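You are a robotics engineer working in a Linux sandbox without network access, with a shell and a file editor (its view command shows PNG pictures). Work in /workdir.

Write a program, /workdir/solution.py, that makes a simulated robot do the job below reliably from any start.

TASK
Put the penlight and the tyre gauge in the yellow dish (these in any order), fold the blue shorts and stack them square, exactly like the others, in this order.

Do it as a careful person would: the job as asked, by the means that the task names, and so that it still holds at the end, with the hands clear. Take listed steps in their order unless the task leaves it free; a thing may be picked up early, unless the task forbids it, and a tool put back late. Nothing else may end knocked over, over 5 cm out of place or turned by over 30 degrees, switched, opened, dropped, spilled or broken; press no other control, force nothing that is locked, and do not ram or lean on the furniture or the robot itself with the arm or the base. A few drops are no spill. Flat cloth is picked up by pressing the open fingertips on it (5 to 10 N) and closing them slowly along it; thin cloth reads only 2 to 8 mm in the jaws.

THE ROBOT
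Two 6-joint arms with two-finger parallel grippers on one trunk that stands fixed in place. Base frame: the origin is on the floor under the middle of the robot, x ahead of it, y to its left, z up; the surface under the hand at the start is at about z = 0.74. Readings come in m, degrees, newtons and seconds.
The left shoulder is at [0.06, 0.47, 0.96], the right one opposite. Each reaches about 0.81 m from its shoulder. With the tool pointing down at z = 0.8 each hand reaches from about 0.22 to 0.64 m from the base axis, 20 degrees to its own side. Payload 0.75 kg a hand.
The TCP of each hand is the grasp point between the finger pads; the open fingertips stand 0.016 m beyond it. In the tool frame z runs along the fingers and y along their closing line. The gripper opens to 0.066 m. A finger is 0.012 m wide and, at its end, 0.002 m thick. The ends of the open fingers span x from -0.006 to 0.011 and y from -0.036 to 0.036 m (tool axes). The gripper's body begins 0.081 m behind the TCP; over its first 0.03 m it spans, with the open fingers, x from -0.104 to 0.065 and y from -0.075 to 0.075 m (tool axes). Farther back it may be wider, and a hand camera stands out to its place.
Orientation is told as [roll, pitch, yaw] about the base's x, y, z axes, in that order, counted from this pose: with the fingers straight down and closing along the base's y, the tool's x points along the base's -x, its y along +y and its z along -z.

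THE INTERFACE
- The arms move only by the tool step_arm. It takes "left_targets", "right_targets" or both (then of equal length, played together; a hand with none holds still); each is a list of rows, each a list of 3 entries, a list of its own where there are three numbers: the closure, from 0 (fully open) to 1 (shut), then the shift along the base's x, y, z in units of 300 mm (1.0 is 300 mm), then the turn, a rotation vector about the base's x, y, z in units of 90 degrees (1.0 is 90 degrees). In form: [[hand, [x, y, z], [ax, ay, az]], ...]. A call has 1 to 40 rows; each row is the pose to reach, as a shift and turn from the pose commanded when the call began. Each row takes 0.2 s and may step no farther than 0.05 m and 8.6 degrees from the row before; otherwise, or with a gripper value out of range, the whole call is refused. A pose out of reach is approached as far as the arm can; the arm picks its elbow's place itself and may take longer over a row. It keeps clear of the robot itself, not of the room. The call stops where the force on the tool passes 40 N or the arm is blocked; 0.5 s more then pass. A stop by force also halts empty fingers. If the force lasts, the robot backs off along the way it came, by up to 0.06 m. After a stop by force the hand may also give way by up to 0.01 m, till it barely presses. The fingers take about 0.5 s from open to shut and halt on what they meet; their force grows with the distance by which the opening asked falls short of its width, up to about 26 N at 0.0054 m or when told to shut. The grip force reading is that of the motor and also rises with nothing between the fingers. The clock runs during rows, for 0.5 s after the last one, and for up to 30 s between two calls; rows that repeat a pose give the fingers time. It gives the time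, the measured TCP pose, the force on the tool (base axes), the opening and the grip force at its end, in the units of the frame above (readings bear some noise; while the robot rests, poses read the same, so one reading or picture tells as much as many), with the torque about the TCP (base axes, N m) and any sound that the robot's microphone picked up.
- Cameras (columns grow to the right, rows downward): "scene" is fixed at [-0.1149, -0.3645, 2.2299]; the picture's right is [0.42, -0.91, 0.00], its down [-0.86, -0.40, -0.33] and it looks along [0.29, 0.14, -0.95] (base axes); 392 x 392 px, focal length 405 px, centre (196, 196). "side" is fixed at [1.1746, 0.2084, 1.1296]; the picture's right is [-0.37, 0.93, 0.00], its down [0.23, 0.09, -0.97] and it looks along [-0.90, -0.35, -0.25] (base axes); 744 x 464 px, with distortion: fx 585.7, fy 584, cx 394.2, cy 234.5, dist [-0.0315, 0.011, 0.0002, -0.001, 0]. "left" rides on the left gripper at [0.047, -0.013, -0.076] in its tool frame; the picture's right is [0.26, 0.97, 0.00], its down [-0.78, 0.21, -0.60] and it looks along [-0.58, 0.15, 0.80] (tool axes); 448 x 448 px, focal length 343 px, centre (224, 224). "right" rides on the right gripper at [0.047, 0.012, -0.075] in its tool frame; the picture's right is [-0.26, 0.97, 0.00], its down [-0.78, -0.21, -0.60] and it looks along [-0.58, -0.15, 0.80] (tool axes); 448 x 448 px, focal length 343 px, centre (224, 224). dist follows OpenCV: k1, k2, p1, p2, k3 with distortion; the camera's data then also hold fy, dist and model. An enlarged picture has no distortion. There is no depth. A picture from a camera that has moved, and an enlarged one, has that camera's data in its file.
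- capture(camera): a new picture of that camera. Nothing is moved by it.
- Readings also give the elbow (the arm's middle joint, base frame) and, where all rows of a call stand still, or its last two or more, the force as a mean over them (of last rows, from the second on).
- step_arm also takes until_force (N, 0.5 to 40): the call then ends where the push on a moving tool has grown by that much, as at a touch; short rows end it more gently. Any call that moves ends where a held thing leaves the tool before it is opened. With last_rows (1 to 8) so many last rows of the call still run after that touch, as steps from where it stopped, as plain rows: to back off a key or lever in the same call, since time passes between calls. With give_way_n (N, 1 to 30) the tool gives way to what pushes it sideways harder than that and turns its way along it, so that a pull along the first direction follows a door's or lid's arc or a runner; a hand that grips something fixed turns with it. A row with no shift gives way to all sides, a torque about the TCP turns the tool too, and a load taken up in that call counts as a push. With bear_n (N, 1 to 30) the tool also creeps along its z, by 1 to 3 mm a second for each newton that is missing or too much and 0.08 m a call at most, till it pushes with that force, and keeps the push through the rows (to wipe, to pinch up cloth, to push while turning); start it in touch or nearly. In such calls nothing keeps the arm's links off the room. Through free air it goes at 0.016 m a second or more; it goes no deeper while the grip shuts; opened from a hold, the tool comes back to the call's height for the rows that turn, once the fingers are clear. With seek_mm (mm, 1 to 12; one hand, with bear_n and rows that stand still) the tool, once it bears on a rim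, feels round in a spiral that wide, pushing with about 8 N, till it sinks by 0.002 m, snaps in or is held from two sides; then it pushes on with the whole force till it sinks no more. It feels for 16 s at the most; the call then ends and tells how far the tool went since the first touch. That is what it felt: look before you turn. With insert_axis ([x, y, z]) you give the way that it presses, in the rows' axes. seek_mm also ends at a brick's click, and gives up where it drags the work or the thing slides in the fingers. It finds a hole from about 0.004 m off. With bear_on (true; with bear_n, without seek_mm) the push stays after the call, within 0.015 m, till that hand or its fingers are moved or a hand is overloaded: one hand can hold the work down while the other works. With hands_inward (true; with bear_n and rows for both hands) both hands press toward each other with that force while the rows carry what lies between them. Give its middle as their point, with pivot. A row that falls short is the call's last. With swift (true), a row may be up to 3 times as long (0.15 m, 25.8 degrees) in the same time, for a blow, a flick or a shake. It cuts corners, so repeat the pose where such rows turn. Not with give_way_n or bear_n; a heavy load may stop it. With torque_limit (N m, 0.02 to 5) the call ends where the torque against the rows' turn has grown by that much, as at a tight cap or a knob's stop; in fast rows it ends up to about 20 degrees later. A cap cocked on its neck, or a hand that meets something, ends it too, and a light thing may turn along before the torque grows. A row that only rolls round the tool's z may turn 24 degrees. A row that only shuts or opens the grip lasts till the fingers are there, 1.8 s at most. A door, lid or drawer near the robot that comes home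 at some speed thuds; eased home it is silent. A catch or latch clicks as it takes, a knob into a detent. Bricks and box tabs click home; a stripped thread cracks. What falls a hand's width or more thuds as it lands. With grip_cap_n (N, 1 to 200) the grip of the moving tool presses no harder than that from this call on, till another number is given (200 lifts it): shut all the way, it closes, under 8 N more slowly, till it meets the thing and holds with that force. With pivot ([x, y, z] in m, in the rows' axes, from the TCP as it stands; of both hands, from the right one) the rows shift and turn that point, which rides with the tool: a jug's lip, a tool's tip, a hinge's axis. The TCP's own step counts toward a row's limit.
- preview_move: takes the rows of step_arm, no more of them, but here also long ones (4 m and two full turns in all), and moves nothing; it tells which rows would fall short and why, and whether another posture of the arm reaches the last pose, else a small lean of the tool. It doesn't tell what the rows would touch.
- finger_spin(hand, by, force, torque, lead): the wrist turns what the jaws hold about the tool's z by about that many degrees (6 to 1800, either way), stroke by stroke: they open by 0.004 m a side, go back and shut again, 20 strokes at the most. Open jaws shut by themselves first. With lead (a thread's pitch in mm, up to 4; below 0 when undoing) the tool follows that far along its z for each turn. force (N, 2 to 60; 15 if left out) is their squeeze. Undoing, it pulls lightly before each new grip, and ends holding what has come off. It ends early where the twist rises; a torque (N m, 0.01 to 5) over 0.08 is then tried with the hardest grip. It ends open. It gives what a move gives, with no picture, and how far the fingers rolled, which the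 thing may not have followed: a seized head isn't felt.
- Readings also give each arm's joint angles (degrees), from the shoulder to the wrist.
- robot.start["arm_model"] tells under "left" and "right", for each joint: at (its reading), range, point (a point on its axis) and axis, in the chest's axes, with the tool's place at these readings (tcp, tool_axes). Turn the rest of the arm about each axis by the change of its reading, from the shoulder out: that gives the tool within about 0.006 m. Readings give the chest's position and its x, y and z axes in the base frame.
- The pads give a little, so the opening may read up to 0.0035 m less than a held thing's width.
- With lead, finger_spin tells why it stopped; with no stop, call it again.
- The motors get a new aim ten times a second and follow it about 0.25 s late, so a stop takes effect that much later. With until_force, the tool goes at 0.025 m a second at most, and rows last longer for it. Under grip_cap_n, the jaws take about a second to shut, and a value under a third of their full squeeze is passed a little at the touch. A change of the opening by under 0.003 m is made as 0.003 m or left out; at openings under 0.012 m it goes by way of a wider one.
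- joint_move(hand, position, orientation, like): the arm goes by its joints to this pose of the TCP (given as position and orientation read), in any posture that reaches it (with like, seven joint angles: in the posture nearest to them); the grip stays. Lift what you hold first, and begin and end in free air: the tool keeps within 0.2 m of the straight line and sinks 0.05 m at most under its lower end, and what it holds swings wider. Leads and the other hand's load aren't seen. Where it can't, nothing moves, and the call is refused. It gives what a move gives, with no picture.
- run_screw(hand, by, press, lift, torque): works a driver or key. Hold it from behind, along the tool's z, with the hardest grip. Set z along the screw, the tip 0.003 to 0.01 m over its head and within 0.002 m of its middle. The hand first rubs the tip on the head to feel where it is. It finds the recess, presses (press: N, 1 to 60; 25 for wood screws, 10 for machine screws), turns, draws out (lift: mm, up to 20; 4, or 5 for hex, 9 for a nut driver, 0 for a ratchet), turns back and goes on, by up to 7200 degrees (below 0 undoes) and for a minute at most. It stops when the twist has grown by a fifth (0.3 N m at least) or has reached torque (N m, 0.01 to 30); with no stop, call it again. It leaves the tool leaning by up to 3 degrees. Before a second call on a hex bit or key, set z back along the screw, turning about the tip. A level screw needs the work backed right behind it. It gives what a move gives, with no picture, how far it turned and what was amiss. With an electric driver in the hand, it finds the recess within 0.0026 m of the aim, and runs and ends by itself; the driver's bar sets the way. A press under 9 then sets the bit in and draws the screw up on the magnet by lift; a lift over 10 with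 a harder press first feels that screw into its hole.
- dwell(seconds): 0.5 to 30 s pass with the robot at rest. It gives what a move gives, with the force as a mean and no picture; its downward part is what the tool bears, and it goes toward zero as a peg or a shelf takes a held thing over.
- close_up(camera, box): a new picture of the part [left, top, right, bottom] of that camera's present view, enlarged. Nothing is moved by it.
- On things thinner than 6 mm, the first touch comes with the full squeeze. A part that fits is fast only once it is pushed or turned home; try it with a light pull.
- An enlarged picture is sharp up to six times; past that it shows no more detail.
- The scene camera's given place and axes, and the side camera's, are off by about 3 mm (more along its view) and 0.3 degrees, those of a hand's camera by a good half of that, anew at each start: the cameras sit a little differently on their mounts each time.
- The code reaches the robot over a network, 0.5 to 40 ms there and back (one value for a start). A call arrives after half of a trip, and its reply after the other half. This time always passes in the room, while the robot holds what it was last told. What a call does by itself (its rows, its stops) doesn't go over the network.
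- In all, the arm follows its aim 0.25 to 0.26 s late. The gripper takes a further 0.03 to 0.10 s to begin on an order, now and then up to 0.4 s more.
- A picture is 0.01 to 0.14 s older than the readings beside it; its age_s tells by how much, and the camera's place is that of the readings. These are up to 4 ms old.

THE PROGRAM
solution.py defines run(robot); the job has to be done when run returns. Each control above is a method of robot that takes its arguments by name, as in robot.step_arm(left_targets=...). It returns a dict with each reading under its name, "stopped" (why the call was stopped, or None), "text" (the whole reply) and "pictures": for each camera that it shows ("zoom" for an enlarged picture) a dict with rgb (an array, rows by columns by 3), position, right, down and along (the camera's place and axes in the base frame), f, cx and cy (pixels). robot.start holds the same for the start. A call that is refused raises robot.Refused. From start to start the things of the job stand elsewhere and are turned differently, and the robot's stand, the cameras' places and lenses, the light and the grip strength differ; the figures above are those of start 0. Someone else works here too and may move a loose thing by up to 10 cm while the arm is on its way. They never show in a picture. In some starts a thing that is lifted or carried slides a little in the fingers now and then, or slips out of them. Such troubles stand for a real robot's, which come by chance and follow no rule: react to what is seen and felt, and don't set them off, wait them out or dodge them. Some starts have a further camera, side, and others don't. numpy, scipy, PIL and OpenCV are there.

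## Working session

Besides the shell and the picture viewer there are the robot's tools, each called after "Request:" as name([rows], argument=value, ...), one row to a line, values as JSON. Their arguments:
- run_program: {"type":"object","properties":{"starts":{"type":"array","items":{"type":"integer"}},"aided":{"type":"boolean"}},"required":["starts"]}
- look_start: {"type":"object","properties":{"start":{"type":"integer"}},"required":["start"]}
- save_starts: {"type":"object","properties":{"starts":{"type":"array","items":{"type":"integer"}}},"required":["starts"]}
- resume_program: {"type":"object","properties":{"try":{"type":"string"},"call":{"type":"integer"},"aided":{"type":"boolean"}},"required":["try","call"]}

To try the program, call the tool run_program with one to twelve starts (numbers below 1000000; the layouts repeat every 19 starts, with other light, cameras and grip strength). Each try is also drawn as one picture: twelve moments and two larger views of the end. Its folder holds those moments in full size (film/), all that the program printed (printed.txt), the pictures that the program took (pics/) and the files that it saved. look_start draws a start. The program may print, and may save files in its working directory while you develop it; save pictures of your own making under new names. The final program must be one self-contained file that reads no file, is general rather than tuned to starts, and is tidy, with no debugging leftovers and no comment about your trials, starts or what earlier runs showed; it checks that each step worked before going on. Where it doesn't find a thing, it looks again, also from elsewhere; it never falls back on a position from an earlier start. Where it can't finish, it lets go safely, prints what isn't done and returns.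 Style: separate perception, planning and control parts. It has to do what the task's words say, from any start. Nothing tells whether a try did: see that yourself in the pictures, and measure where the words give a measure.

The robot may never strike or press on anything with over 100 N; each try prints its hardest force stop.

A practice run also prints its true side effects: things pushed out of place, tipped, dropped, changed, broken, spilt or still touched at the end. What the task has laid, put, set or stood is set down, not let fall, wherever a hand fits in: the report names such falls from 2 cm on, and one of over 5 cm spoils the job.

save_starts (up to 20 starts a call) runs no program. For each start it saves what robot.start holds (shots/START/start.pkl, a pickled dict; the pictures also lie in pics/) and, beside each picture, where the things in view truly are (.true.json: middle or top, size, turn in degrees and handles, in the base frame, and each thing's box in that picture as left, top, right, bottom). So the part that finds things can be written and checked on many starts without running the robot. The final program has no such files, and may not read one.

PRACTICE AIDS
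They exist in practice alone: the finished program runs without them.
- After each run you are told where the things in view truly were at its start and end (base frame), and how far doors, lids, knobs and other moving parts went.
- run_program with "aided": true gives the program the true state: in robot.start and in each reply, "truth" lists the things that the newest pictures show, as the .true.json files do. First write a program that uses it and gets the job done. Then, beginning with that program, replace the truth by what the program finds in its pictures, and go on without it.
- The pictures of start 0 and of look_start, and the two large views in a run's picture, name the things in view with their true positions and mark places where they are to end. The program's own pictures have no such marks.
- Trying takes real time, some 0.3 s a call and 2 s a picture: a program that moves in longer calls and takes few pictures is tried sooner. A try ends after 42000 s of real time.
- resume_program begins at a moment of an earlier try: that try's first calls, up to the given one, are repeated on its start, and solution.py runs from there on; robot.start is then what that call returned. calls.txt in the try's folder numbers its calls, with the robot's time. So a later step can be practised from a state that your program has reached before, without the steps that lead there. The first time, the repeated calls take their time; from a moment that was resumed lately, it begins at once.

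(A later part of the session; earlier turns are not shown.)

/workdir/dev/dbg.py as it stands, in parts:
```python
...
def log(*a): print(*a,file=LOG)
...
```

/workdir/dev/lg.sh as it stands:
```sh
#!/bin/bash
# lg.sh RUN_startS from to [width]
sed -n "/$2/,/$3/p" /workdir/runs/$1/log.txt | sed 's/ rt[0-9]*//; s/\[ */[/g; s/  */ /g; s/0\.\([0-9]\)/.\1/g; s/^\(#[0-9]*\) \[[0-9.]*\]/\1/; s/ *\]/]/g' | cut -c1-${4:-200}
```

View /workdir/view/a.png

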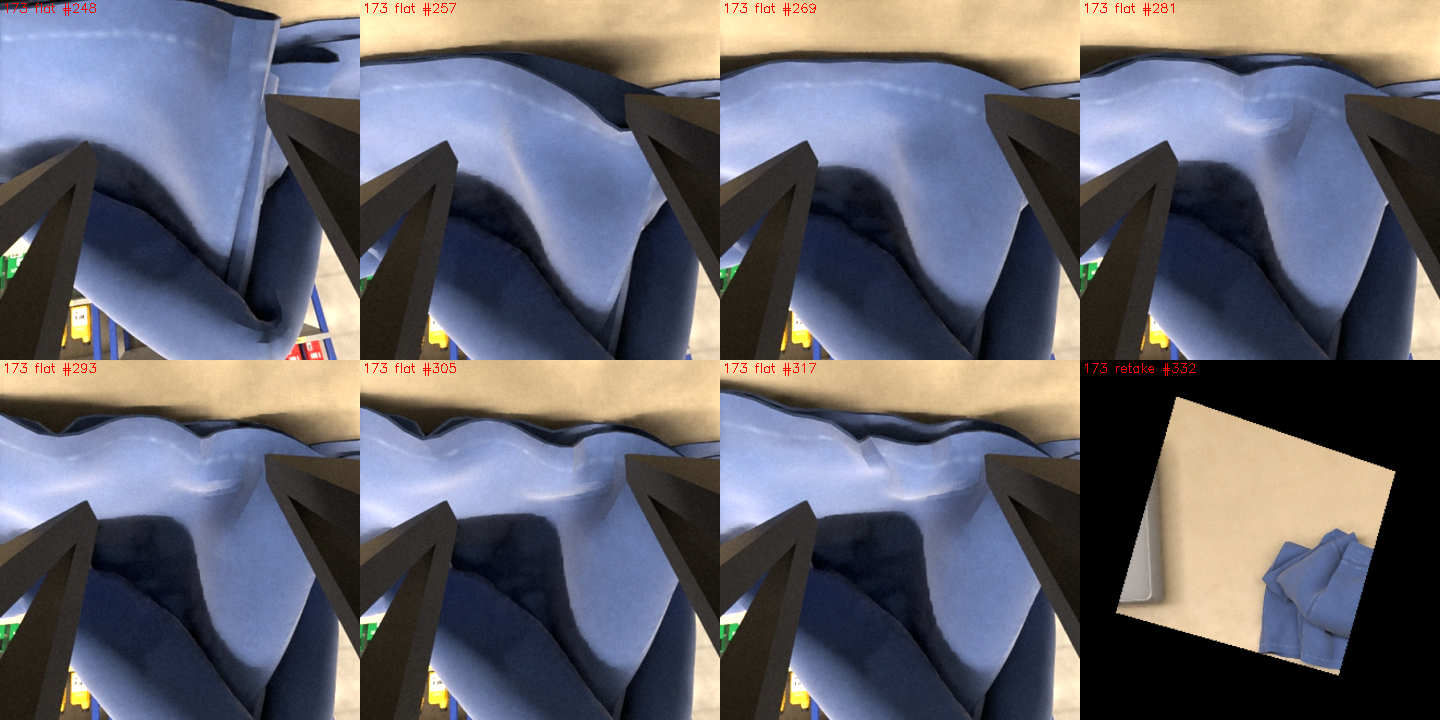

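```bash
cd /workdir; sed -n 95,322p src/a_geometry.py
```

```text
    """Points at even spacing round a polygon."""
    return np.vstack([np.linspace(a, b, max(int(distance(a, b) / spacing), 1), endpoint=False)
                      for a, b in zip(corners, np.roll(corners, -1, axis=0))])


def rectangle(length, width):
    return np.array([(-1, -1), (1, -1), (1, 1), (-1, 1)]) * (length / 2, width / 2)


def tool_axes(yaw, tilt=0.0, towards=0.0):
    """Tool turned by yaw, whose fingers then lean by tilt towards a heading. Takes arrays."""
    yaw, tilt, towards = np.radians(np.broadcast_arrays(yaw, tilt, towards))
    zero = np.zeros_like(yaw, float)
    lean = Rotation.from_rotvec(np.stack([tilt * np.sin(towards), -tilt * np.cos(towards), zero], -1))
    turn = Rotation.from_rotvec(np.stack([zero, zero, yaw], -1))
    return (lean * turn).as_matrix() @ DOWN


def yaw_of(axes):
    """The tool's turn about the vertical, apart from its lean."""
    _, _, z, w = Rotation.from_matrix(axes @ DOWN).as_quat()
    return wrapped(2 * np.degrees(np.arctan2(z, w)))


def tilt_of(axes):
    """How far the tool leans about its closing line."""
    return -np.degrees(np.arcsin(axes[2, 0]))


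def hinge_of(axes):
    """The level direction across the closing line."""
    hinge = np.cross(axes[..., 1], UP)
    return hinge / np.linalg.norm(hinge, axis=-1, keepdims=True)


def rolled_about_tips(position, axes, angle):
    """The tool's pose after one fingertip has been raised and the other lowered."""
    rolled = Rotation.from_rotvec(np.radians(angle) * hinge_of(axes)).as_matrix() @ axes
    return position + FINGERTIP * (axes - rolled)[..., 2], rolled


def angle_between(axes, other):
    trace = np.sum(axes * other, axis=(-1, -2))
    return np.degrees(np.arccos(np.clip((trace - 1) / 2, -1, 1)))


# ----------------------------------------------------------------------------
# Planning: poses that the arms can take
# ----------------------------------------------------------------------------

Goal = namedtuple("Goal", "position axes closure", defaults=(None, None, None))
Posture = namedtuple("Posture", "slack roll elbow wrist")

# Balls (x, y, z, radius in the tool frame) that enclose a gripper.
GRIPPER_BALLS = np.array([
    [0, 0, -0.01, 0.030], [0, 0, -0.05, 0.040], [0, 0.05, -0.095, 0.035], [0, -0.05, -0.095, 0.035],
    [0.04, 0, -0.095, 0.030], [-0.08, 0, -0.11, 0.040], [0, 0, -0.14, 0.050], [0, 0, -0.20, 0.050]])
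BODY_CORNERS = np.array([(x, y, -0.081) for x, y in ((-0.104, 0.03), (-0.104, -0.03), (0.065, 0), (0, 0.075), (0, -0.075))])
PLATFORM_EDGE = 0.185


def posture(hand, position, axes):
    """The arm's elbow and wrist at a tool pose, and how many degrees are left to its nearest limit."""
    wrist = np.asarray(position) - WRIST * axes[..., 2]
    offset = wrist - SHOULDER[hand]
    out, up = np.hypot(offset[..., 0], offset[..., 1]), offset[..., 2]
    stretch = np.hypot(out, up)
    cosine = (UPPER_ARM ** 2 + stretch ** 2 - FOREARM ** 2) / (2 * UPPER_ARM * stretch)
    upper = np.arctan2(out, up) - np.arccos(np.clip(cosine, -1, 1))
    fore = np.arctan2(out - UPPER_ARM * np.sin(upper), up - UPPER_ARM * np.cos(upper))
    radial = offset * [1, 1, 0] / out[..., None]
    across = np.cross(UP, radial)
    along = radial * np.sin(fore)[..., None] + UP * np.cos(fore)[..., None]
    local = np.stack([np.cross(across, along), across, along], -2) @ axes
    bend = np.degrees(np.arccos(np.clip(local[..., 2, 2], -1, 1)))
    twist = np.degrees(np.arctan2(local[..., 1, 2], local[..., 0, 2]))
    roll = np.degrees(np.arctan2(local[..., 2, 1], -local[..., 2, 0]))
    shoulder = np.degrees(upper) - 11.3
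    slack = np.min([(0.603 - stretch) / 0.002, 70 - shoulder, 175 - np.degrees(fore) + shoulder,
                    126 - bend, bend - 12, 110 - np.abs(twist), 168 - np.abs(roll)], axis=0)
    elbow = SHOULDER[hand] + UPPER_ARM * (radial * np.sin(upper)[..., None] + UP * np.cos(upper)[..., None])
    return Posture(slack, roll, elbow, wrist)


def arm_balls(hand, position, axes):
    _, _, elbow, wrist = posture(hand, position, axes)
    centres = [position + axes @ ball[:3] for ball in GRIPPER_BALLS]
    centres += [wrist + share * (elbow - wrist) for share in (0.2, 0.4, 0.6, 0.8)]
    return np.stack(centres, -2), np.append(GRIPPER_BALLS[:, 3], [0.045] * 4)


def clearance(left_position, left_axes, right_position, right_axes):
    """Free space between the arms, for each left orientation (rows) and each right one (columns)."""
    left, radii = arm_balls("left", left_position, left_axes)
    right, _ = arm_balls("right", right_position, right_axes)
    gaps = np.linalg.norm(left[:, None, :, None] - right[None, :, None, :], axis=-1)
    return (gaps - radii[:, None] - radii).min(axis=(2, 3))


SHARES = (0.2, 0.4, 0.6, 0.8)
LEANS = np.array([(0, 0)] + [(tilt, towards) for tilt in range(5, 120, 5) for towards in range(0, 360, 15)], float)


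def blend(start, end, share):
    """The pose a share of the way between two others."""
    turn = Rotation.from_matrix(end.axes @ start.axes.T).as_rotvec()
    return Goal(start.position + share * (end.position - start.position),
                Rotation.from_rotvec(share * turn).as_matrix() @ start.axes)


def carry_options(hand, position, yaw, lean=(0.0, 0.0), before=None):
    """Orientations that reach a position in free air, with their costs."""
    turns = np.repeat([0.0, -15, 15, -35, 35], len(LEANS))
    leans = np.tile(LEANS, (5, 1))
    axes = tool_axes(yaw + turns, leans[:, 0], leans[:, 1])
    wanted = tool_axes(yaw, *lean)
    cost = angle_between(axes, wanted) + 0.5 * np.abs(turns)
    slack = posture(hand, position, axes).slack
    cost += 2.0 * np.clip(7 - slack, 0, None)
    if before is not None:
        cost += 0.25 * angle_between(axes, before.axes)
        on_the_way = [posture(hand, *blend(before, Goal(position, axes), share)[:2]).slack for share in SHARES]
        cost += 1.5 * np.clip(4 - np.min(on_the_way, axis=0), 0, 20)
    usable = (slack > 1) & (lowest_body_height(position, axes) > TABLE + 0.012)
    return axes[usable], cost[usable]


def body_corners(position, axes):
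    """Corners of the gripper's body where it begins, behind the fingers."""
    return np.asarray(position)[..., None, :] + BODY_CORNERS @ np.swapaxes(axes, -1, -2)


def lowest_body_height(position, axes):
    return body_corners(position, axes)[..., 2].min(axis=-1)


def pinch_options(hand, point, line, freedom, later_turn=0.0, tilt=0.0, flips=(0.0, 180.0)):
    """Orientations with level fingertips on a point, closing within freedom of a line if they can, with their costs."""
    turns, flips, tilts = (grid.ravel() for grid in np.meshgrid(
        np.arange(-freedom - 20, freedom + 21, 5.0), flips, np.arange(-48, 49, 4.0)))
    yaws = line - 90 + turns + flips
    axes = tool_axes(yaws, tilts, yaws)
    tcp = np.asarray(point) - FINGERTIP * axes[..., 2]
    slack = np.min([posture(hand, tcp + rise * UP, axes).slack for rise in (-0.035, 0.07)], axis=0)
    cost = np.abs(turns) + 0.5 * np.abs(tilts - tilt) + 0.05 * np.abs(wrapped(yaws - bearing(hand, point)))
    rolled = [posture(hand, *rolled_about_tips(tcp - 0.02 * UP, axes, angle)).slack for angle in (-6, 6)]
    cost += 1.5 * np.clip(8 - slack, 0, None) + np.clip(2 - np.min(rolled, axis=0), 0, None)
    room = body_corners(tcp, axes)[..., 0].min(axis=-1) - PLATFORM_EDGE
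    cost += 600 * np.clip(0.008 - room, 0, None) + 100 * (room < 0) + 80 * (np.abs(turns) > freedom)
    usable = (slack > 1) & (lowest_body_height(tcp, axes) > point[2] + 0.012)
    usable &= np.abs(posture(hand, tcp, axes).roll - later_turn) < 165
    return axes[usable], cost[usable]


def path_options(hand, points, way=None):
    """Orientations in which the fingertips can follow a path, with their costs; to push, they point the way."""
    leans = LEANS[LEANS[:, 0] <= 55]
    axes = tool_axes(np.mean([bearing(hand, point) for point in points]), leans[:, 0], leans[:, 1])
    tools = [point - FINGERTIP * axes[..., 2] for point in points]
    slack = np.min([posture(hand, tool + rise * UP, axes).slack for tool in tools for rise in (-0.02, 0.06)], axis=0)
    room = np.min([body_corners(tool, axes)[..., 0].min(axis=-1) for tool in tools], axis=0) - PLATFORM_EDGE
    body = body_corners(tools[0], axes) - points[0]
    usable = (slack > 1) & (room > 0) & (body[..., 2].min(axis=-1) > 0.012)
    cost = leans[:, 0]
    if way is not None:
        lead = np.degrees(np.arctan2(axes[:, :2, 2] @ way, -axes[:, 2, 2]))
        usable &= (lead > 12) & (body[..., 2].min(axis=-1) > 0.03) & ((body[..., :2] @ way < 0) | (body[..., 2] > 0.075)).all(axis=-1)
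        cost = 0.2 * cost + np.clip(30 - lead, 0, None)
    return axes[usable], (cost + 3 * np.clip(8 - slack, 0, None))[usable]


def choose_orientations(positions, options, gap=0.02):
    """The cheapest orientation for each hand, such that the arms keep apart."""
    for hand, (axes, _) in options.items():
        if not len(axes):
            raise Setback(f"the {hand} hand does not reach {np.round(positions[hand], 2)}")
    for stride in (1, 4, 16):
        best = {hand: np.argsort(cost)[:60 * stride:stride] for hand, (_, cost) in options.items()}
        left, right = (options[hand][0][best[hand]] for hand in HANDS)
        free = clearance(positions["left"], left, positions["right"], right)
        cost = options["left"][1][best["left"]][:, None] + options["right"][1][best["right"]]
        cost = cost + 400 * np.clip(2 * gap - free, 0, None) + np.where(free > gap, 0, np.inf)
        if np.isfinite(cost.min()):
            row, column = np.unravel_index(np.argmin(cost), cost.shape)
            return {"left": left[row], "right": right[column]}
    raise Setback("the hands would meet")


def arc(hand, start, end, bulge=0.0):
    """Points on the way between two others, round the shoulder."""
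    radii, bearings = ([measure(point) for point in (start, end)] for measure in (
        lambda point: distance(point, SHOULDER[hand]), lambda point: bearing(hand, point)))
    return [SHOULDER[hand][:2] + (np.interp(share, (0, 1), radii) + bulge * np.sin(np.pi * share))
            * direction(np.interp(share, (0, 1), bearings)) for share in SHARES]


def poses_along(hand, start, goal, points, height):
    """Poses that lead from one pose to another by way of points, at a height at least."""
    ends = (start, goal)
    bearings = [bearing(hand, pose.position) for pose in ends]
    rolls = [posture(hand, pose.position, pose.axes).roll for pose in ends]
    turn = wrapped(yaw_of(goal.axes) - yaw_of(start.axes))
    turn += 360 * np.round((bearings[1] - bearings[0] - rolls[1] + rolls[0] - turn) / 360)
    poses = []
    for share, point in zip(SHARES, points):
        position = at(point, max(height, np.interp(share, (0, 1), [pose.position[2] for pose in ends])))
        fingers = (1 - share) * start.axes[:, 2] + share * goal.axes[:, 2]
        lean = (np.degrees(np.arctan2(np.linalg.norm(fingers[:2]), -fingers[2])), heading(fingers))
        axes, cost = carry_options(hand, position, yaw_of(start.axes) + share * turn, lean)
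        if not len(axes):
            raise Setback(f"the {hand} hand finds no way to {np.round(goal.position, 2)}")
        poses.append(Goal(position, axes[np.argmin(cost)], goal.closure))
    return poses + [goal._replace(position=at(goal.position, max(goal.position[2], height - 0.05))), goal]


def free_ways(starts, goals):
    """Poses for each hand that has a goal, on a way that keeps clear of the other hand."""
    choices = []
    for height, bulge in ((0.16, 0.0), (0.17, -0.08), (0.10, 0.03), (0.08, 0.08)):
        ways = {hand: poses_along(hand, starts[hand], goal, arc(hand, starts[hand].position, goal.position, bulge),
                                  TABLE + height) for hand, goal in goals.items()}
        waypoints = [dict(zip(ways, poses)) for poses in zip(*ways.values())]
        pairs = [[{**starts, **waypoint}[hand] for hand in HANDS] for waypoint in waypoints]
        choices.append((min(clearance(left.position, left.axes[None], right.position, right.axes[None]).item()
                            for left, right in pairs), waypoints))
        if choices[-1][0] > 0.02:
            break
    return max(choices, key=lambda choice: choice[0])[1]
```

```bash
cd /workdir; dev/lg.sh 034_start181 "STAGE halved" "SETBACK" 200 | grep -E "measure|cross_fold|shut|pinch<|hover|tug|stretch" | cut -c1-170 | head -40; python3 dev/stages.py 034_start181,034_start179,034_start171,034_start178,034_start183,034_start186,034_start189 300 4 halved:zoom:0 packed:zoom:0
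```

```text
 = measure_strip (F([.317 .234] -93.8), .010)
 = cross_fold (.257, .085)
#199 hover<take_cross_fold | l [.325 -.009 .809] e[-2 6 0] F[-1 5 1] o.066 g0 y-9 t40 | r [.488 -.044 .816] e[-3 -5 4] F[0 -1 0] o.066 g0 y-4 t16
#207 shut<pinch | l [.327 -.016 .759] e[4 -4 22] F[-2 6 18] o.0079 g11 y-8 t42 | r [.492 -.037 .763] e[5 5 29] F[-2 -2 14] o.0095 g20 y-4 t19
#208 shut<pinch | l [.327 -.016 .759] e[4 -4 22] F[0 1 16] o.0114 g0 y-8 t42
#209 shut<pinch | l [.327 -.016 .759] e[4 -4 22] F[0 3 17] o.0049 g20 y-8 t42
#210 pinch<take_cross_fold | l [.322 -.006 .797] e[-5 10 -23] F[0 2 -4] o.0039 g20 y-10 t39 | r [.485 -.043 .796] e[-7 -6 -27] F[-2 -1 -3] o.0081 g16 y-3 t14
#216 shut<pinch | l [.343 -.023 .76] e[4 -5 20] F[-1 0 16] o.0074 g8 y-8 t42
#217 shut<pinch | l [.343 -.023 .76] e[4 -4 20] F[0 4 15] o.0111 g0 y-9 t42
#218 shut<pinch | l [.343 -.022 .76] e[4 -4 20] F[-2 2 14] o.0039 g19 y-8 t42
#219 pinch<take_cross_fold | l [.34 -.015 .798] e[-4 7 -22] F[1 0 -4] o.0038 g20 y-10 t39
#226 shut<pinch | l [.351 -.023 .76] e[5 -4 25] F[-2 6 18] o.007 g6 y-8 t42
#227 shut<pinch | l [.351 -.024 .76] e[5 -5 25] F[0 2 17] o.0109 g0 y-9 t43
#228 shut<pinch | l [.351 -.024 .76] e[6 -4 25] F[0 4 16] o.004 g20 y-8 t42
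#229 pinch<take_cross_fold | l [.347 -.015 .8] e[-4 9 -20] F[1 -2 -3] o.0038 g20 y-9 t40
#236 shut<pinch | l [.354 -.026 .76] e[4 -5 26] F[-3 6 20] o.006 g16 y-9 t43
#237 pinch<take_cross_fold | l [.35 -.017 .796] e[-4 9 -24] F[1 -2 -3] o.0044 g12 y-9 t40
#238 stretch<stretch | l [.345 -.016 .802] e[3 8 -17] F[4 -5 -2] o.0043 g12 y-9 t40 | r [.498 -.037 .822] e[-6 2 -2] F[-8 -6 -1] o.0081 g17 y-3 t16
#239 stretch<stretch | l [.338 -.013 .804] e[8 9 -14] F[7 -4 -2] o.0044 g12 y-9 t40 | r [.501 -.035 .822] e[-14 6 -4] F[-12 -6 -1] o.0081 g16 y-3 t15
#240 stretch<stretch | l [.334 -.01 .805] e[15 10 -11] F[13 -6 -1] o.0044 g13 y-8 t41 | r [.505 -.029 .82] e[-23 14 -7] F[-17 -6 -1] o.0081 g16 y-2 t14
#241 stretch<stretch | l [.334 -.009 .805] e[11 11 -11] F[8 -4 -2] o.0044 g12 y-8 t41 | r [.504 -.032 .811] e[-20 10 -16] F[-3 7 0] o.0081 g16 y-2 t14
#242 tug<pinch | l [.35 -.021 .819] e[-5 5 -1] F[-2 5 0] o.0043 g12 y-9 t40 | r [.489 -.043 .804] e[-3 -6 -19] F[7 6 -2] o.0079 g16 y-3 t15
#243 tighten<tug | l [.35 -.021 .818] e[-4 4 -2] F[-2 5 2] o.004 g20 y-9 t40
```

View /workdir/view/a.png

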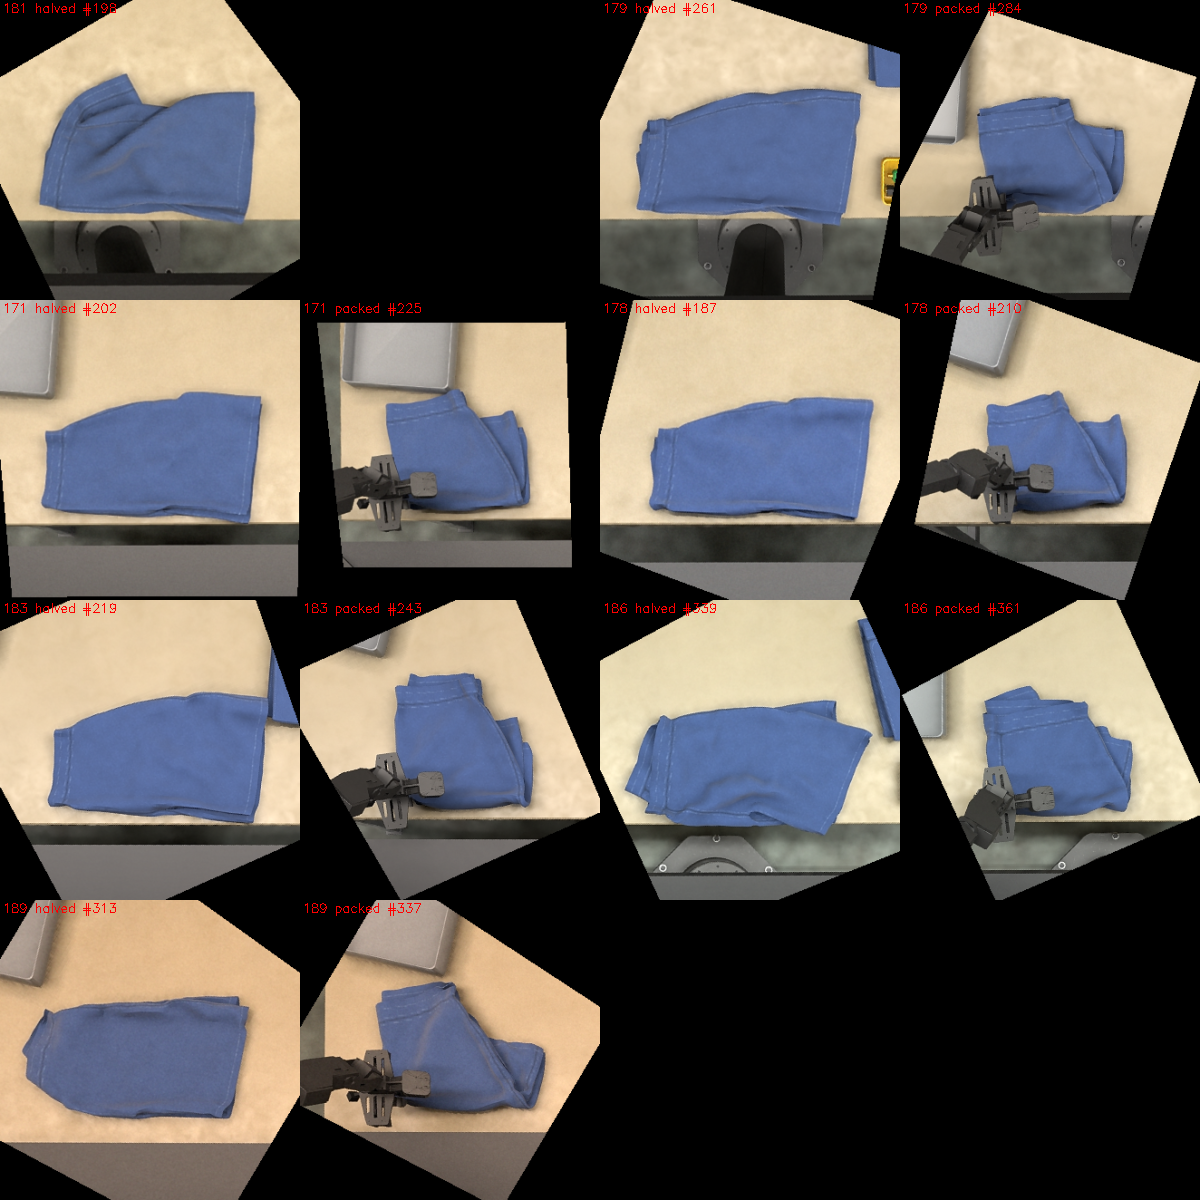

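```bash
cd /workdir; dev/lg.sh 034_start181 "STAGE flat" "STAGE halved" 200 | grep -vE "_roll_level" | cut -c1-190 | head -50; python3 dev/stages.py 034_start181 400 4 lay:zoom:0 flat:zoom:0 flat:right:0 flat:right:1 flat:right:2 halved:zoom:0; ls runs/034_start181/film
```

```text
STAGE flat
#150 park<look_at_shorts | l [.112 .73 1.001] e[2 0 1] F[1 4 1] o.0445 g0 y45 t1 | r [.11 -.735 1.006] e[0 -5 6] F[1 -4 0] o.0449 g0 y-45 t2
#151 close_up scene cloth [[.312, .278, .756], [.357, -.152, .745], [.67, -.077, .752], [.632, .228, .741]] neck [.626, .07, .742] open .58 top .799
 = inner_hem_corners [[.356, .027], [.346, .065]]
#152 hover<take_centre_line | l [.612 .091 .813] e[-3 5 -3] F[-5 4 0] o.0445 g0 y-4 t43
#153 press<pinch | l [.621 .082 .763] e[3 0 20] F[-6 4 15] o.0445 g0 y-4 t46
#157 shut<pinch | l [.615 .08 .763] e[2 -7 20] F[-2 0 13] o.0082 g8 y-5 t46
#158 shut<pinch | l [.616 .081 .763] e[2 -7 20] F[-3 1 15] o.012 g0 y-5 t46
#159 shut<pinch | l [.616 .08 .763] e[2 -7 20] F[-1 0 11] o.0078 g12 y-5 t46
#160 shut<pinch | l [.616 .081 .763] e[2 -7 20] F[1 -1 11] o.0118 g0 y-4 t46
#161 shut<pinch | l [.616 .08 .763] e[2 -7 20] F[0 -3 11] o.0077 g12 y-5 t46
#162 pinch<take_centre_line | l [.608 .086 .764] e[-8 6 -23] F[1 -1 0] o.0074 g11 y-5 t43
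#163 take_centre_line<halve | l [.619 .088 .863] e[-7 3 -35] F[-1 1 -2] o.0072 g11 y-5 t33
#164 hover<take_hems | r [.361 .041 .826] e[-4 -4 6] F[-2 -5 0] o.066 g0 y10 t16
#165 capture right
 = inner_hem_corners [[.344, .015], [.344, .049]]
#166 press<close_gap | r [.357 .033 .76] e[-3 -1 9] F[-3 -3 6] o.066 g0 y10 t16
#167 _bear<press | r [.358 .034 .76] e[-2 0 16] F[-3 -5 10] o.066 g0 y10 t17
#171 _bear<press | r [.359 .033 .76] e[1 2 20] F[-1 0 10] o.066 g0 y10 t17
#172 close_gap<take_hems | r [.36 .033 .76] e[3 3 20] F[0 1 12] o.0395 g0 y10 t18
#173 close_gap<take_hems | r [.352 .022 .762] e[-2 -6 -17] F[2 6 -3] o.0396 g0 y10 t16
#174 close_gap<take_hems | r [.354 .028 .794] e[-5 -9 -22] F[0 -1 -2] o.0396 g0 y10 t15
#175 hover<take_hems | r [.354 .026 .807] e[-4 -6 -12] F[-1 -3 -1] o.0659 g0 y1 t12
#176 capture right
 = inner_hem_corners [[.342, .028], [.353, .031]]
#177 press<pinch | r [.364 .033 .761] e[-2 -1 10] F[0 0 2] o.0659 g0 y0 t13
#178 _bear<press | r [.365 .035 .76] e[0 1 21] F[-4 -6 14] o.066 g0 y0 t13
#182 shut<pinch | r [.363 .03 .76] e[2 4 21] F[-2 -2 12] o.0069 g13 y0 t14
#183 shut<pinch | r [.363 .03 .76] e[2 3 21] F[-3 -4 12] o.0111 g0 y0 t14
#184 shut<pinch | r [.363 .03 .76] e[2 3 21] F[0 0 14] o.0068 g13 y0 t13
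#185 shut<pinch | r [.363 .03 .76] e[2 3 21] F[-1 2 12] o.0107 g0 y0 t14
#186 shut<pinch | r [.363 .03 .76] e[2 4 21] F[1 1 14] o.007 g11 y0 t14
#187 pinch<take_hems | r [.358 .019 .778] e[-6 -11 -22] F[0 -1 -2] o.0064 g10 y1 t11
STAGE line 
#188 halve<fold | l [.506 .249 1.088] e[6 -6 -22] F[-1 -1 -4] o.0079 g12 y85 t3 | r [.5 -.124 1.096] e[0 1 -14] F[-2 -2 -5] o.0062 g10 y90 t22
#189 stretch<stretch | l [.505 .261 1.094] e[5 -6 -16] F[8 -4 3] o.0079 g13 y86 t3 | r [.502 -.132 1.093] e[3 5 -17] F[7 6 3] o.0062 g9 y90 t22
#190 stretch<stretch | l [.504 .272 1.096] e[4 -7 -14] F[8 -5 3] o.0079 g13 y86 t3 | r [.502 -.142 1.094] e[2 7 -16] F[6 6 3] o.0062 g10 y91 t22
#191 stretch<stretch | l [.504 .28 1.095] e[4 -11 -15] F[7 -7 3] o.0079 g12 y85 t3 | r [.5 -.15 1.094] e[1 11 -16] F[6 8 1] o.0062 g10 y91 t22
#192 stretch<stretch | l [.503 .28 1.095] e[3 -7 -15] F[-1 -2 -5] o.0079 g13 y85 t3 | r [.5 -.15 1.095] e[0 7 -16] F[-2 3 -3] o.0062 g10 y91 t22
 = span .45 .43
#193 lay<halve | l [.76 .209 1.085] e[0 -5 -10] F[-8 2 -2] o.0074 g12 y86 t68 | r [.76 -.209 1.089] e[0 6 -6] F[-8 -3 -3] o.0053 g20 y91 t67
#194 lay<halve | l [.32 .215 .768] e[-4 0 -2] F[4 -8 -2] o.0081 g13 y86 t2 | r [.324 -.213 .775] e[0 1 5] F[4 5 1] o.0049 g20 y90 t2
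#195 release<halve | l [.32 .217 .767] e[-4 2 -3] F[2 -2 -1] o.045 g0 y86 t2 | r [.322 -.215 .774] e[-2 0 4] F[2 1 -1] o.045 g0 y90 t2
#196 withdraw<release | l [.317 .22 .842] e[-7 5 -8] F[-1 1 -2] o.045 g0 y86 t3 | r [.319 -.219 .847] e[-5 -4 -3] F[-1 0 -2] o.045 g0 y90 t3
STAGE halved 
STAGE flat
#434 park<look_at_shorts | l [.112 .733 1.002] e[2 3 2] F[1 2 1] o.0449 g0 y45 t1 | r [.112 -.736 1.01] e[2 -6 10] F[0 -4 0] o.045 g0 y-45 t2
#435 close_up scene cloth [[.36, -.128, .743], [.337, .304, .752], [.669, .274, .761], [.682, -.066, .77]] neck [.673, .108, .749] open .62 top .78
 = inner_hem_corners [[.376, .049], [.394, .079]]
#436 hover<take_centre_line | l [.629 .091 .808] e[-4 1 -6] F[-4 4 2] o.0449 g0 y-9 t47
00_0s.png
01_18s.png
02_72s.png
03_110s.png
04_158s.png
05_214s.png
06_335s.png
07_450s.png
08_513s.png
09_572s.png
10_655s.png
11_710s.png
```

View /workdir/view/a.png

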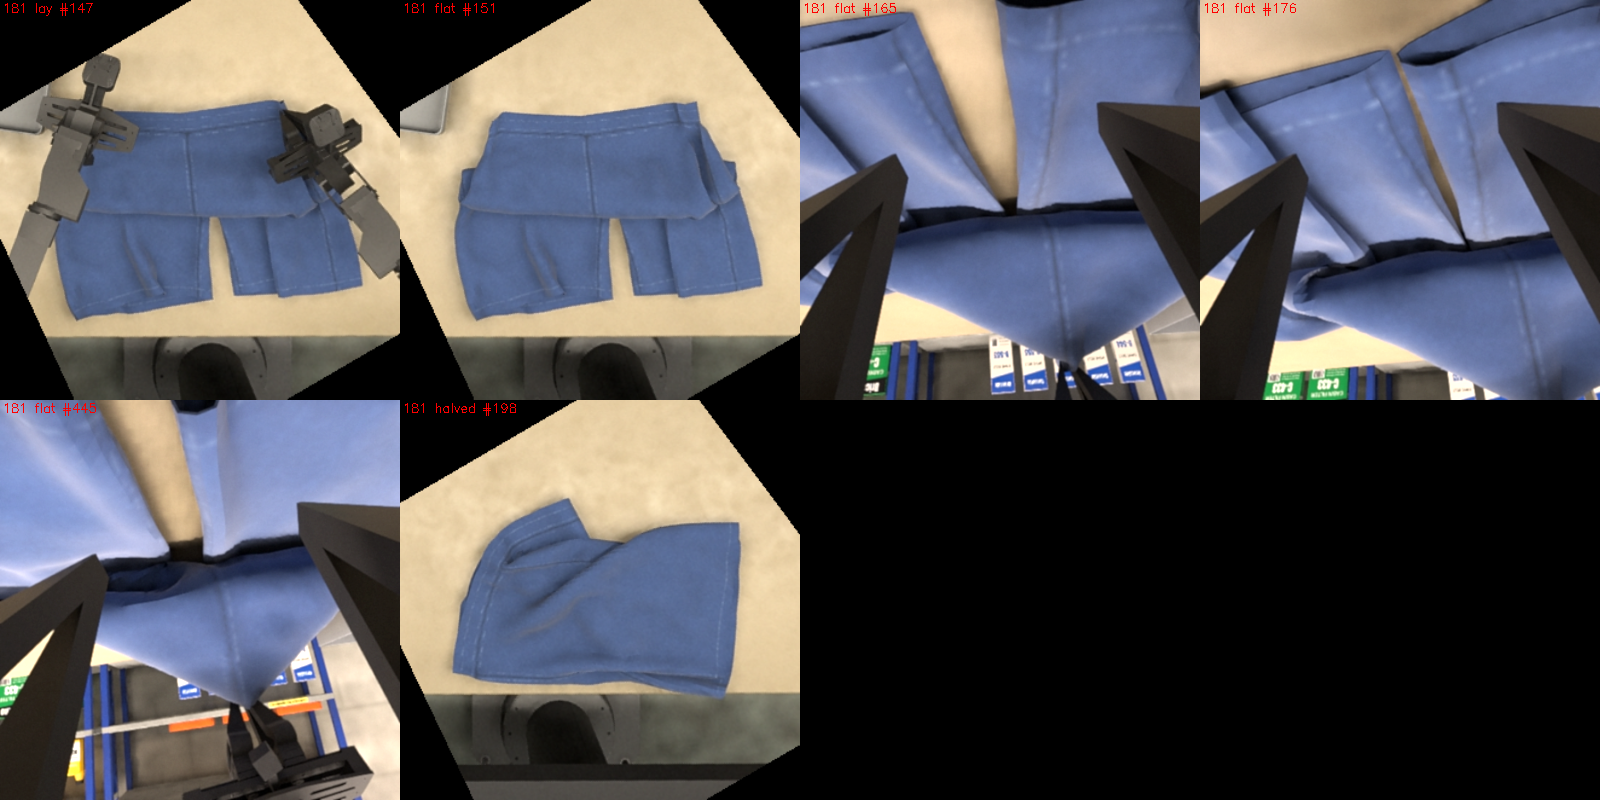

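```bash
cd /workdir; grep -E "close_up scene" runs/034_start181/log.txt | sed -n '/^#19[0-9]/p' | cut -c1-250
```

```text
#198 close_up scene cloth [[0.529, -0.235, 0.753], [0.555, -0.241, 0.744], [0.509, 0.185, 0.753], [0.493, 0.195, 0.745]] neck [0.603, 0.047, 0.741] open 0.49 top 0.793
```

```bash
cd /workdir; grep -n "inset" dev/src_031/d_tshorts.py dev/src_032/d_tshorts.py dev/src_033/d_tshorts.py | cut -c1-200
```

```text
dev/src_031/d_tshorts.py:19:    def pinch_tip(self, hand, tip, z, inset, line, freedom):
dev/src_031/d_tshorts.py:21:        self.hands.hover({hand: Pinch(at(tip.point + inset * tip.inward, z), line, 0.045, freedom)}, height=0.05)
dev/src_031/d_tshorts.py:23:        if seen and self.hands.pinch({hand: at(seen.point + inset * tip.inward, z)}, level=False):
dev/src_031/d_tshorts.py:204:        for hand, inset in (("left", 0.026), ("right", 0.043)):
dev/src_031/d_tshorts.py:205:            across = strip_edge(view, cloth, strip, along, -SIDE[hand]) + SIDE[hand] * inset
dev/src_032/d_tshorts.py:37:    def pinch_tip(self, hand, tip, z, inset, line, freedom):
dev/src_032/d_tshorts.py:39:        self.hands.hover({hand: Pinch(at(tip.point + inset * tip.inward, z), line, 0.045, freedom)}, height=0.05)
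dev/src_032/d_tshorts.py:41:        if seen and self.hands.pinch({hand: at(seen.point + inset * tip.inward, z)}, level=False):
dev/src_032/d_tshorts.py:202:        inset = max(0.03, 1.25 * (distance(edge, SHOULDER["left"]) - 0.7))
dev/src_032/d_tshorts.py:203:        point = at(edge - inset * ahead, TABLE + 0.004)
dev/src_032/d_tshorts.py:232:        for hand, inset in (("left", 0.026), ("right", 0.043)):
dev/src_032/d_tshorts.py:233:            across = strip_edge(view, cloth, strip, along, -SIDE[hand]) + SIDE[hand] * inset
dev/src_033/d_tshorts.py:106:        inset = 0.026 * unit(tray.frame.world((0.02, 0.01)) - corner)
dev/src_033/d_tshorts.py:107:        self.hands.hover({"left": Pinch(at(corner + inset, z - 0.005), tray.frame.angle + 90, 0.045, 10)}, height=0.05)
dev/src_033/d_tshorts.py:109:        return seen is not None and self.pinch_or_leave("left", at(seen.point + inset, z - 0.005))
dev/src_033/d_tshorts.py:283:        inset = max(0.03, 1.25 * (distance(edge, SHOULDER["left"]) - 0.7))
dev/src_033/d_tshorts.py:284:        point = at(edge - inset * ahead, TABLE + 0.004)
dev/src_033/d_tshorts.py:314:        for hand, inset in (("left", 0.026), ("right", 0.043)):
dev/src_033/d_tshorts.py:315:            across = strip_edge(view, cloth, strip, along, -SIDE[hand]) + SIDE[hand] * inset
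```

```bash
cd /workdir; cat > dev/t_mid.py <<'EOF'
import sys,re,glob,numpy as np
# waist-middle pinch against the true middle of the waistband; then where that point lies in the strip
for d in [d for x in sys.argv[1].split(',') for d in sorted(glob.glob(f'/workdir/runs/{x}_start*'))]:
    try: L=open(d+'/log.txt').read().split('\n')
    except: continue
    last=None; P=[]
    for i,l in enumerate(L):
        m=re.search(r'close_up scene cloth (\[\[.*\]\]) neck (\[[^\]]*\]) open ([\d.]+)',l)
        if m:
            C=np.array(eval(m[1])); n=np.array(eval(m[2]))
            if P and 'measure_strip' in L[i+1]:
                f=np.array([float(x) for x in re.findall(r'-?[\d.]+',L[i+1].split('strip')[1])])
                print(d[-12:],'lag %.3f'%lag,'pinch behind neck',[p[0] for p in P],'op',[p[1] for p in P],'| strip neck',np.round(n[:2]-f[:2],3),'C,D',np.round(C[2,:2]-f[:2],3),np.round(C[3,:2]-f[:2],3),'misfit',f[3])
            P=[]; n0=n; lag=(C[2,0]+C[3,0])/2-n[0]
        if re.search(r' pinch<(take_centre_line|take_waist|halve|take_middle)',l) and '| l' in l and '| r' not in l:
            k=max(j for j in range(i) if 'shut<' in L[j]); x=float(re.search(r'l \[\s*([\d.]+)',L[k])[1]); t=float(re.search(r' t(\d+)',L[k].split('|')[1])[1])
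            P.append((round(n0[0]-x-0.016*np.sin(np.radians(t)),3),round(1000*float(re.search(r' o([\d.]+) ',l)[1]),1)))
EOF
python3 dev/t_mid.py 024,025,026,027,028,031,032,033,034 | sed 's/np.float64(\([^)]*\))/\1/g'
```

```text
028_start102 lag 0.006 pinch behind neck [0.012] op [4.9] | strip neck [ 0.022 -0.011] C,D [ 0.158 -0.01 ] [ 0.163 -0.019] misfit 0.007
028_start104 lag -0.006 pinch behind neck [0.021] op [5.8] | strip neck [ 0.008 -0.014] C,D [ 0.158 -0.02 ] [ 0.146 -0.012] misfit 0.003
028_start105 lag 0.007 pinch behind neck [0.021] op [4.9] | strip neck [ 0.028 -0.007] C,D [ 0.19  -0.004] [ 0.165 -0.004] misfit 0.003
028_start113 lag -0.017 pinch behind neck [0.038] op [4.4] | strip neck [ 0.035 -0.001] C,D [ 0.189 -0.015] [ 0.162 -0.005] misfit 0.002
/028_start96 lag -0.015 pinch behind neck [0.028] op [6.8] | strip neck [ 0.012 -0.005] C,D [ 0.184 -0.006] [ 0.154 -0.016] misfit 0.004
/028_start97 lag 0.000 pinch behind neck [0.018] op [4.3] | strip neck [ 0.024 -0.007] C,D [ 0.163 -0.017] [ 0.163 -0.003] misfit 0.005
/028_start99 lag -0.001 pinch behind neck [0.02] op [4.9] | strip neck [ 0.021 -0.012] C,D [ 0.187 -0.016] [ 0.147 -0.007] misfit 0.003
032_start134 lag 0.016 pinch behind neck [0.014] op [5.6] | strip neck [ 0.029 -0.015] C,D [ 0.196 -0.006] [ 0.133 -0.006] misfit 0.005
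032_start138 lag 0.020 pinch behind neck [0.012] op [4.9] | strip neck [ 0.024 -0.017] C,D [ 0.198 -0.011] [ 0.141 -0.011] misfit 0.004
032_start140 lag 0.011 pinch behind neck [0.012] op [4.7] | strip neck [ 0.018 -0.007] C,D [ 0.148 -0.023] [0.158 0.003] misfit 0.004
032_start141 lag -0.001 pinch behind neck [0.029, 0.03] op [2.7, 4.3] | strip neck [ 0.084 -0.002] C,D [0.197 0.022] [ 0.1   -0.004] misfit 0.019
032_start142 lag 0.026 pinch behind neck [0.009] op [7.7] | strip neck [-0.001 -0.019] C,D [ 0.173 -0.013] [ 0.146 -0.011] misfit 0.003
032_start144 lag 0.030 pinch behind neck [-0.007, -0.005] op [3.7, 4.3] | strip neck [ 0.008 -0.047] C,D [ 0.149 -0.019] [ 0.173 -0.03 ] misfit 0.004
032_start145 lag 0.014 pinch behind neck [0.015] op [4.8] | strip neck [ 0.021 -0.013] C,D [ 0.178 -0.013] [ 0.137 -0.01 ] misfit 0.003
033_start152 lag 0.023 pinch behind neck [0.001] op [4.8] | strip neck [ 0.02  -0.018] C,D [ 0.188 -0.008] [ 0.138 -0.002] misfit 0.003
033_start154 lag 0.000 pinch behind neck [0.046] op [7.6] | strip neck [ 0.267 -0.111] C,D [ 0.197 -0.053] [ 0.169 -0.066] misfit 0.011
033_start155 lag 0.042 pinch behind neck [-0.004] op [4.1] | strip neck [ 0.006 -0.042] C,D [ 0.159 -0.009] [ 0.175 -0.022] misfit 0.004
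033_start156 lag 0.007 pinch behind neck [0.029] op [6.4] | strip neck [ 0.046 -0.019] C,D [ 0.194 -0.037] [ 0.132 -0.01 ] misfit 0.006
033_start160 lag 0.039 pinch behind neck [0.0] op [4.9] | strip neck [ 0.019 -0.019] C,D [ 0.19  -0.011] [ 0.165 -0.008] misfit 0.004
033_start162 lag 0.022 pinch behind neck [-0.001] op [5.3] | strip neck [ 0.024 -0.034] C,D [ 0.185 -0.026] [ 0.136 -0.016] misfit 0.003
033_start166 lag -0.029 pinch behind neck [0.069] op [4.0] | strip neck [0.015 0.006] C,D [ 0.178 -0.038] [ 0.15  -0.032] misfit 0.004
033_start167 lag 0.013 pinch behind neck [0.019] op [4.4] | strip neck [ 0.02  -0.018] C,D [ 0.201 -0.023] [ 0.126 -0.015] misfit 0.005
033_start168 lag 0.024 pinch behind neck [-0.007, -0.005] op [3.0, 4.2] | strip neck [-0.008 -0.021] C,D [ 0.159 -0.01 ] [0.146 0.002] misfit 0.005
033_start170 lag 0.019 pinch behind neck [0.007] op [5.5] | strip neck [ 0.002 -0.028] C,D [ 0.166 -0.024] [ 0.125 -0.02 ] misfit 0.005
034_start171 lag 0.020 pinch behind neck [0.004] op [4.8] | strip neck [ 0.009 -0.027] C,D [ 0.169 -0.013] [ 0.156 -0.016] misfit 0.004
034_start171 lag 0.008 pinch behind neck [0.048, 0.062, 0.078] op [2.7, 3.4, 3.4] | strip neck [ 0.007 -0.013] C,D [ 0.151 -0.041] [ 0.181 -0.044] misfit 0.005
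034_start178 lag 0.023 pinch behind neck [0.002] op [4.8] | strip neck [ 0.017 -0.028] C,D [ 0.165 -0.022] [ 0.137 -0.015] misfit 0.005
034_start179 lag 0.002 pinch behind neck [0.028] op [4.9] | strip neck [ 0.047 -0.01 ] C,D [ 0.18  -0.031] [ 0.132 -0.01 ] misfit 0.004
034_start181 lag 0.025 pinch behind neck [-0.002] op [7.4] | strip neck [ 0.286 -0.187] C,D [ 0.192 -0.049] [ 0.176 -0.039] misfit 0.01
034_start183 lag 0.025 pinch behind neck [0.0] op [5.3] | strip neck [ 0.    -0.034] C,D [ 0.161 -0.02 ] [ 0.153 -0.027] misfit 0.003
034_start186 lag -0.030 pinch behind neck [0.06, 0.077, 0.092] op [3.6, 3.6, 3.4] | strip neck [ 0.072 -0.011] C,D [ 0.209 -0.08 ] [ 0.136 -0.082] misfit 0.009
034_start189 lag -0.043 pinch behind neck [0.125, 0.142, 0.158] op [3.4, 3.4, 3.4] | strip neck [ 0.064 -0.074] C,D [ 0.147 -0.065] [ 0.126 -0.098] misfit 0.009
```

```bash
cd /workdir; dev/lg.sh 033_start154 "STAGE flat" "STAGE halved" 200 | grep -vE "_roll_level" | cut -c1-170 | sed -n '3,16p;30,46p'; echo; dev/lg.sh 032_start142 "STAGE flat" "STAGE halved" 200 | grep -E "shut|lay<" | cut -c1-170 | head -12; python3 dev/stages.py 033_start154,032_start142,033_start156 330 4 flat:zoom:0 flat:right:0 flat:right:-1 halved:zoom:0
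```

```text
#154 close_up scene cloth [[.364, .293, .756], [.359, -.179, .744], [.68, -.084, .754], [.644, .246, .747]] neck [.662, .069, .742] open .55 top .786
 = inner_hem_corners [[.404, .061], [.404, .069]]
#155 hover<take_centre_line | l [.601 .087 .817] e[-4 2 0] F[-4 4 1] o.0451 g0 y-5 t39
#156 press<pinch | l [.611 .08 .764] e[2 -4 20] F[-6 4 13] o.0451 g0 y-5 t41
#160 shut<pinch | l [.606 .083 .764] e[2 -2 20] F[-2 3 11] o.008 g16 y-8 t41
#161 pinch<take_centre_line | l [.599 .089 .764] e[-7 5 -25] F[2 -1 -1] o.0076 g14 y-8 t39
#162 take_centre_line<halve | l [.611 .082 .923] e[-5 -2 -34] F[0 -2 -3] o.0029 g6 y-8 t31
#163 hover<take_hems | r [.406 .057 .826] e[-7 -7 9] F[-2 -4 1] o.0657 g0 y10 t35
#164 capture right
 = inner_hem_corners [[.412, .061], [.43, .064]]
#165 press<pinch | r [.429 .064 .765] e[-6 -2 19] F[-3 -7 9] o.0657 g0 y10 t36
#166 _bear<press | r [.43 .066 .765] e[-4 0 23] F[-4 -5 11] o.0659 g1 y10 t37
#170 shut<pinch | r [.432 .065 .765] e[-2 1 24] F[0 0 11] o.0038 g20 y10 t37
#171 pinch<take_hems | r [.424 .054 .786] e[-7 -11 -19] F[3 4 -3] o.0038 g20 y11 t34

#192 shut<pinch | r [.269 .043 .758] e[3 2 19] F[-1 -5 9] o.0035 g33 y21 t1
#199 shut<pinch | l [.615 .085 .759] e[5 -3 15] F[0 0 11] o.0083 g26 y-4 t42
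#205 lay<halve | l [.727 .191 1.081] e[-3 -5 -14] F[-6 3 -3] o.0045 g33 y86 t63 | r [.728 -.191 1.092] e[-2 5 -3] F[-7 -2 -3] o.0035 g33 y112 t62
#206 lay<halve | l [.277 .193 .774] e[2 -3 4] F[2 -4 2] o.0043 g33 y86 t1 | r [.277 -.194 .779] e[2 1 9] F[3 5 0] o.0035 g34 y111 t2
```

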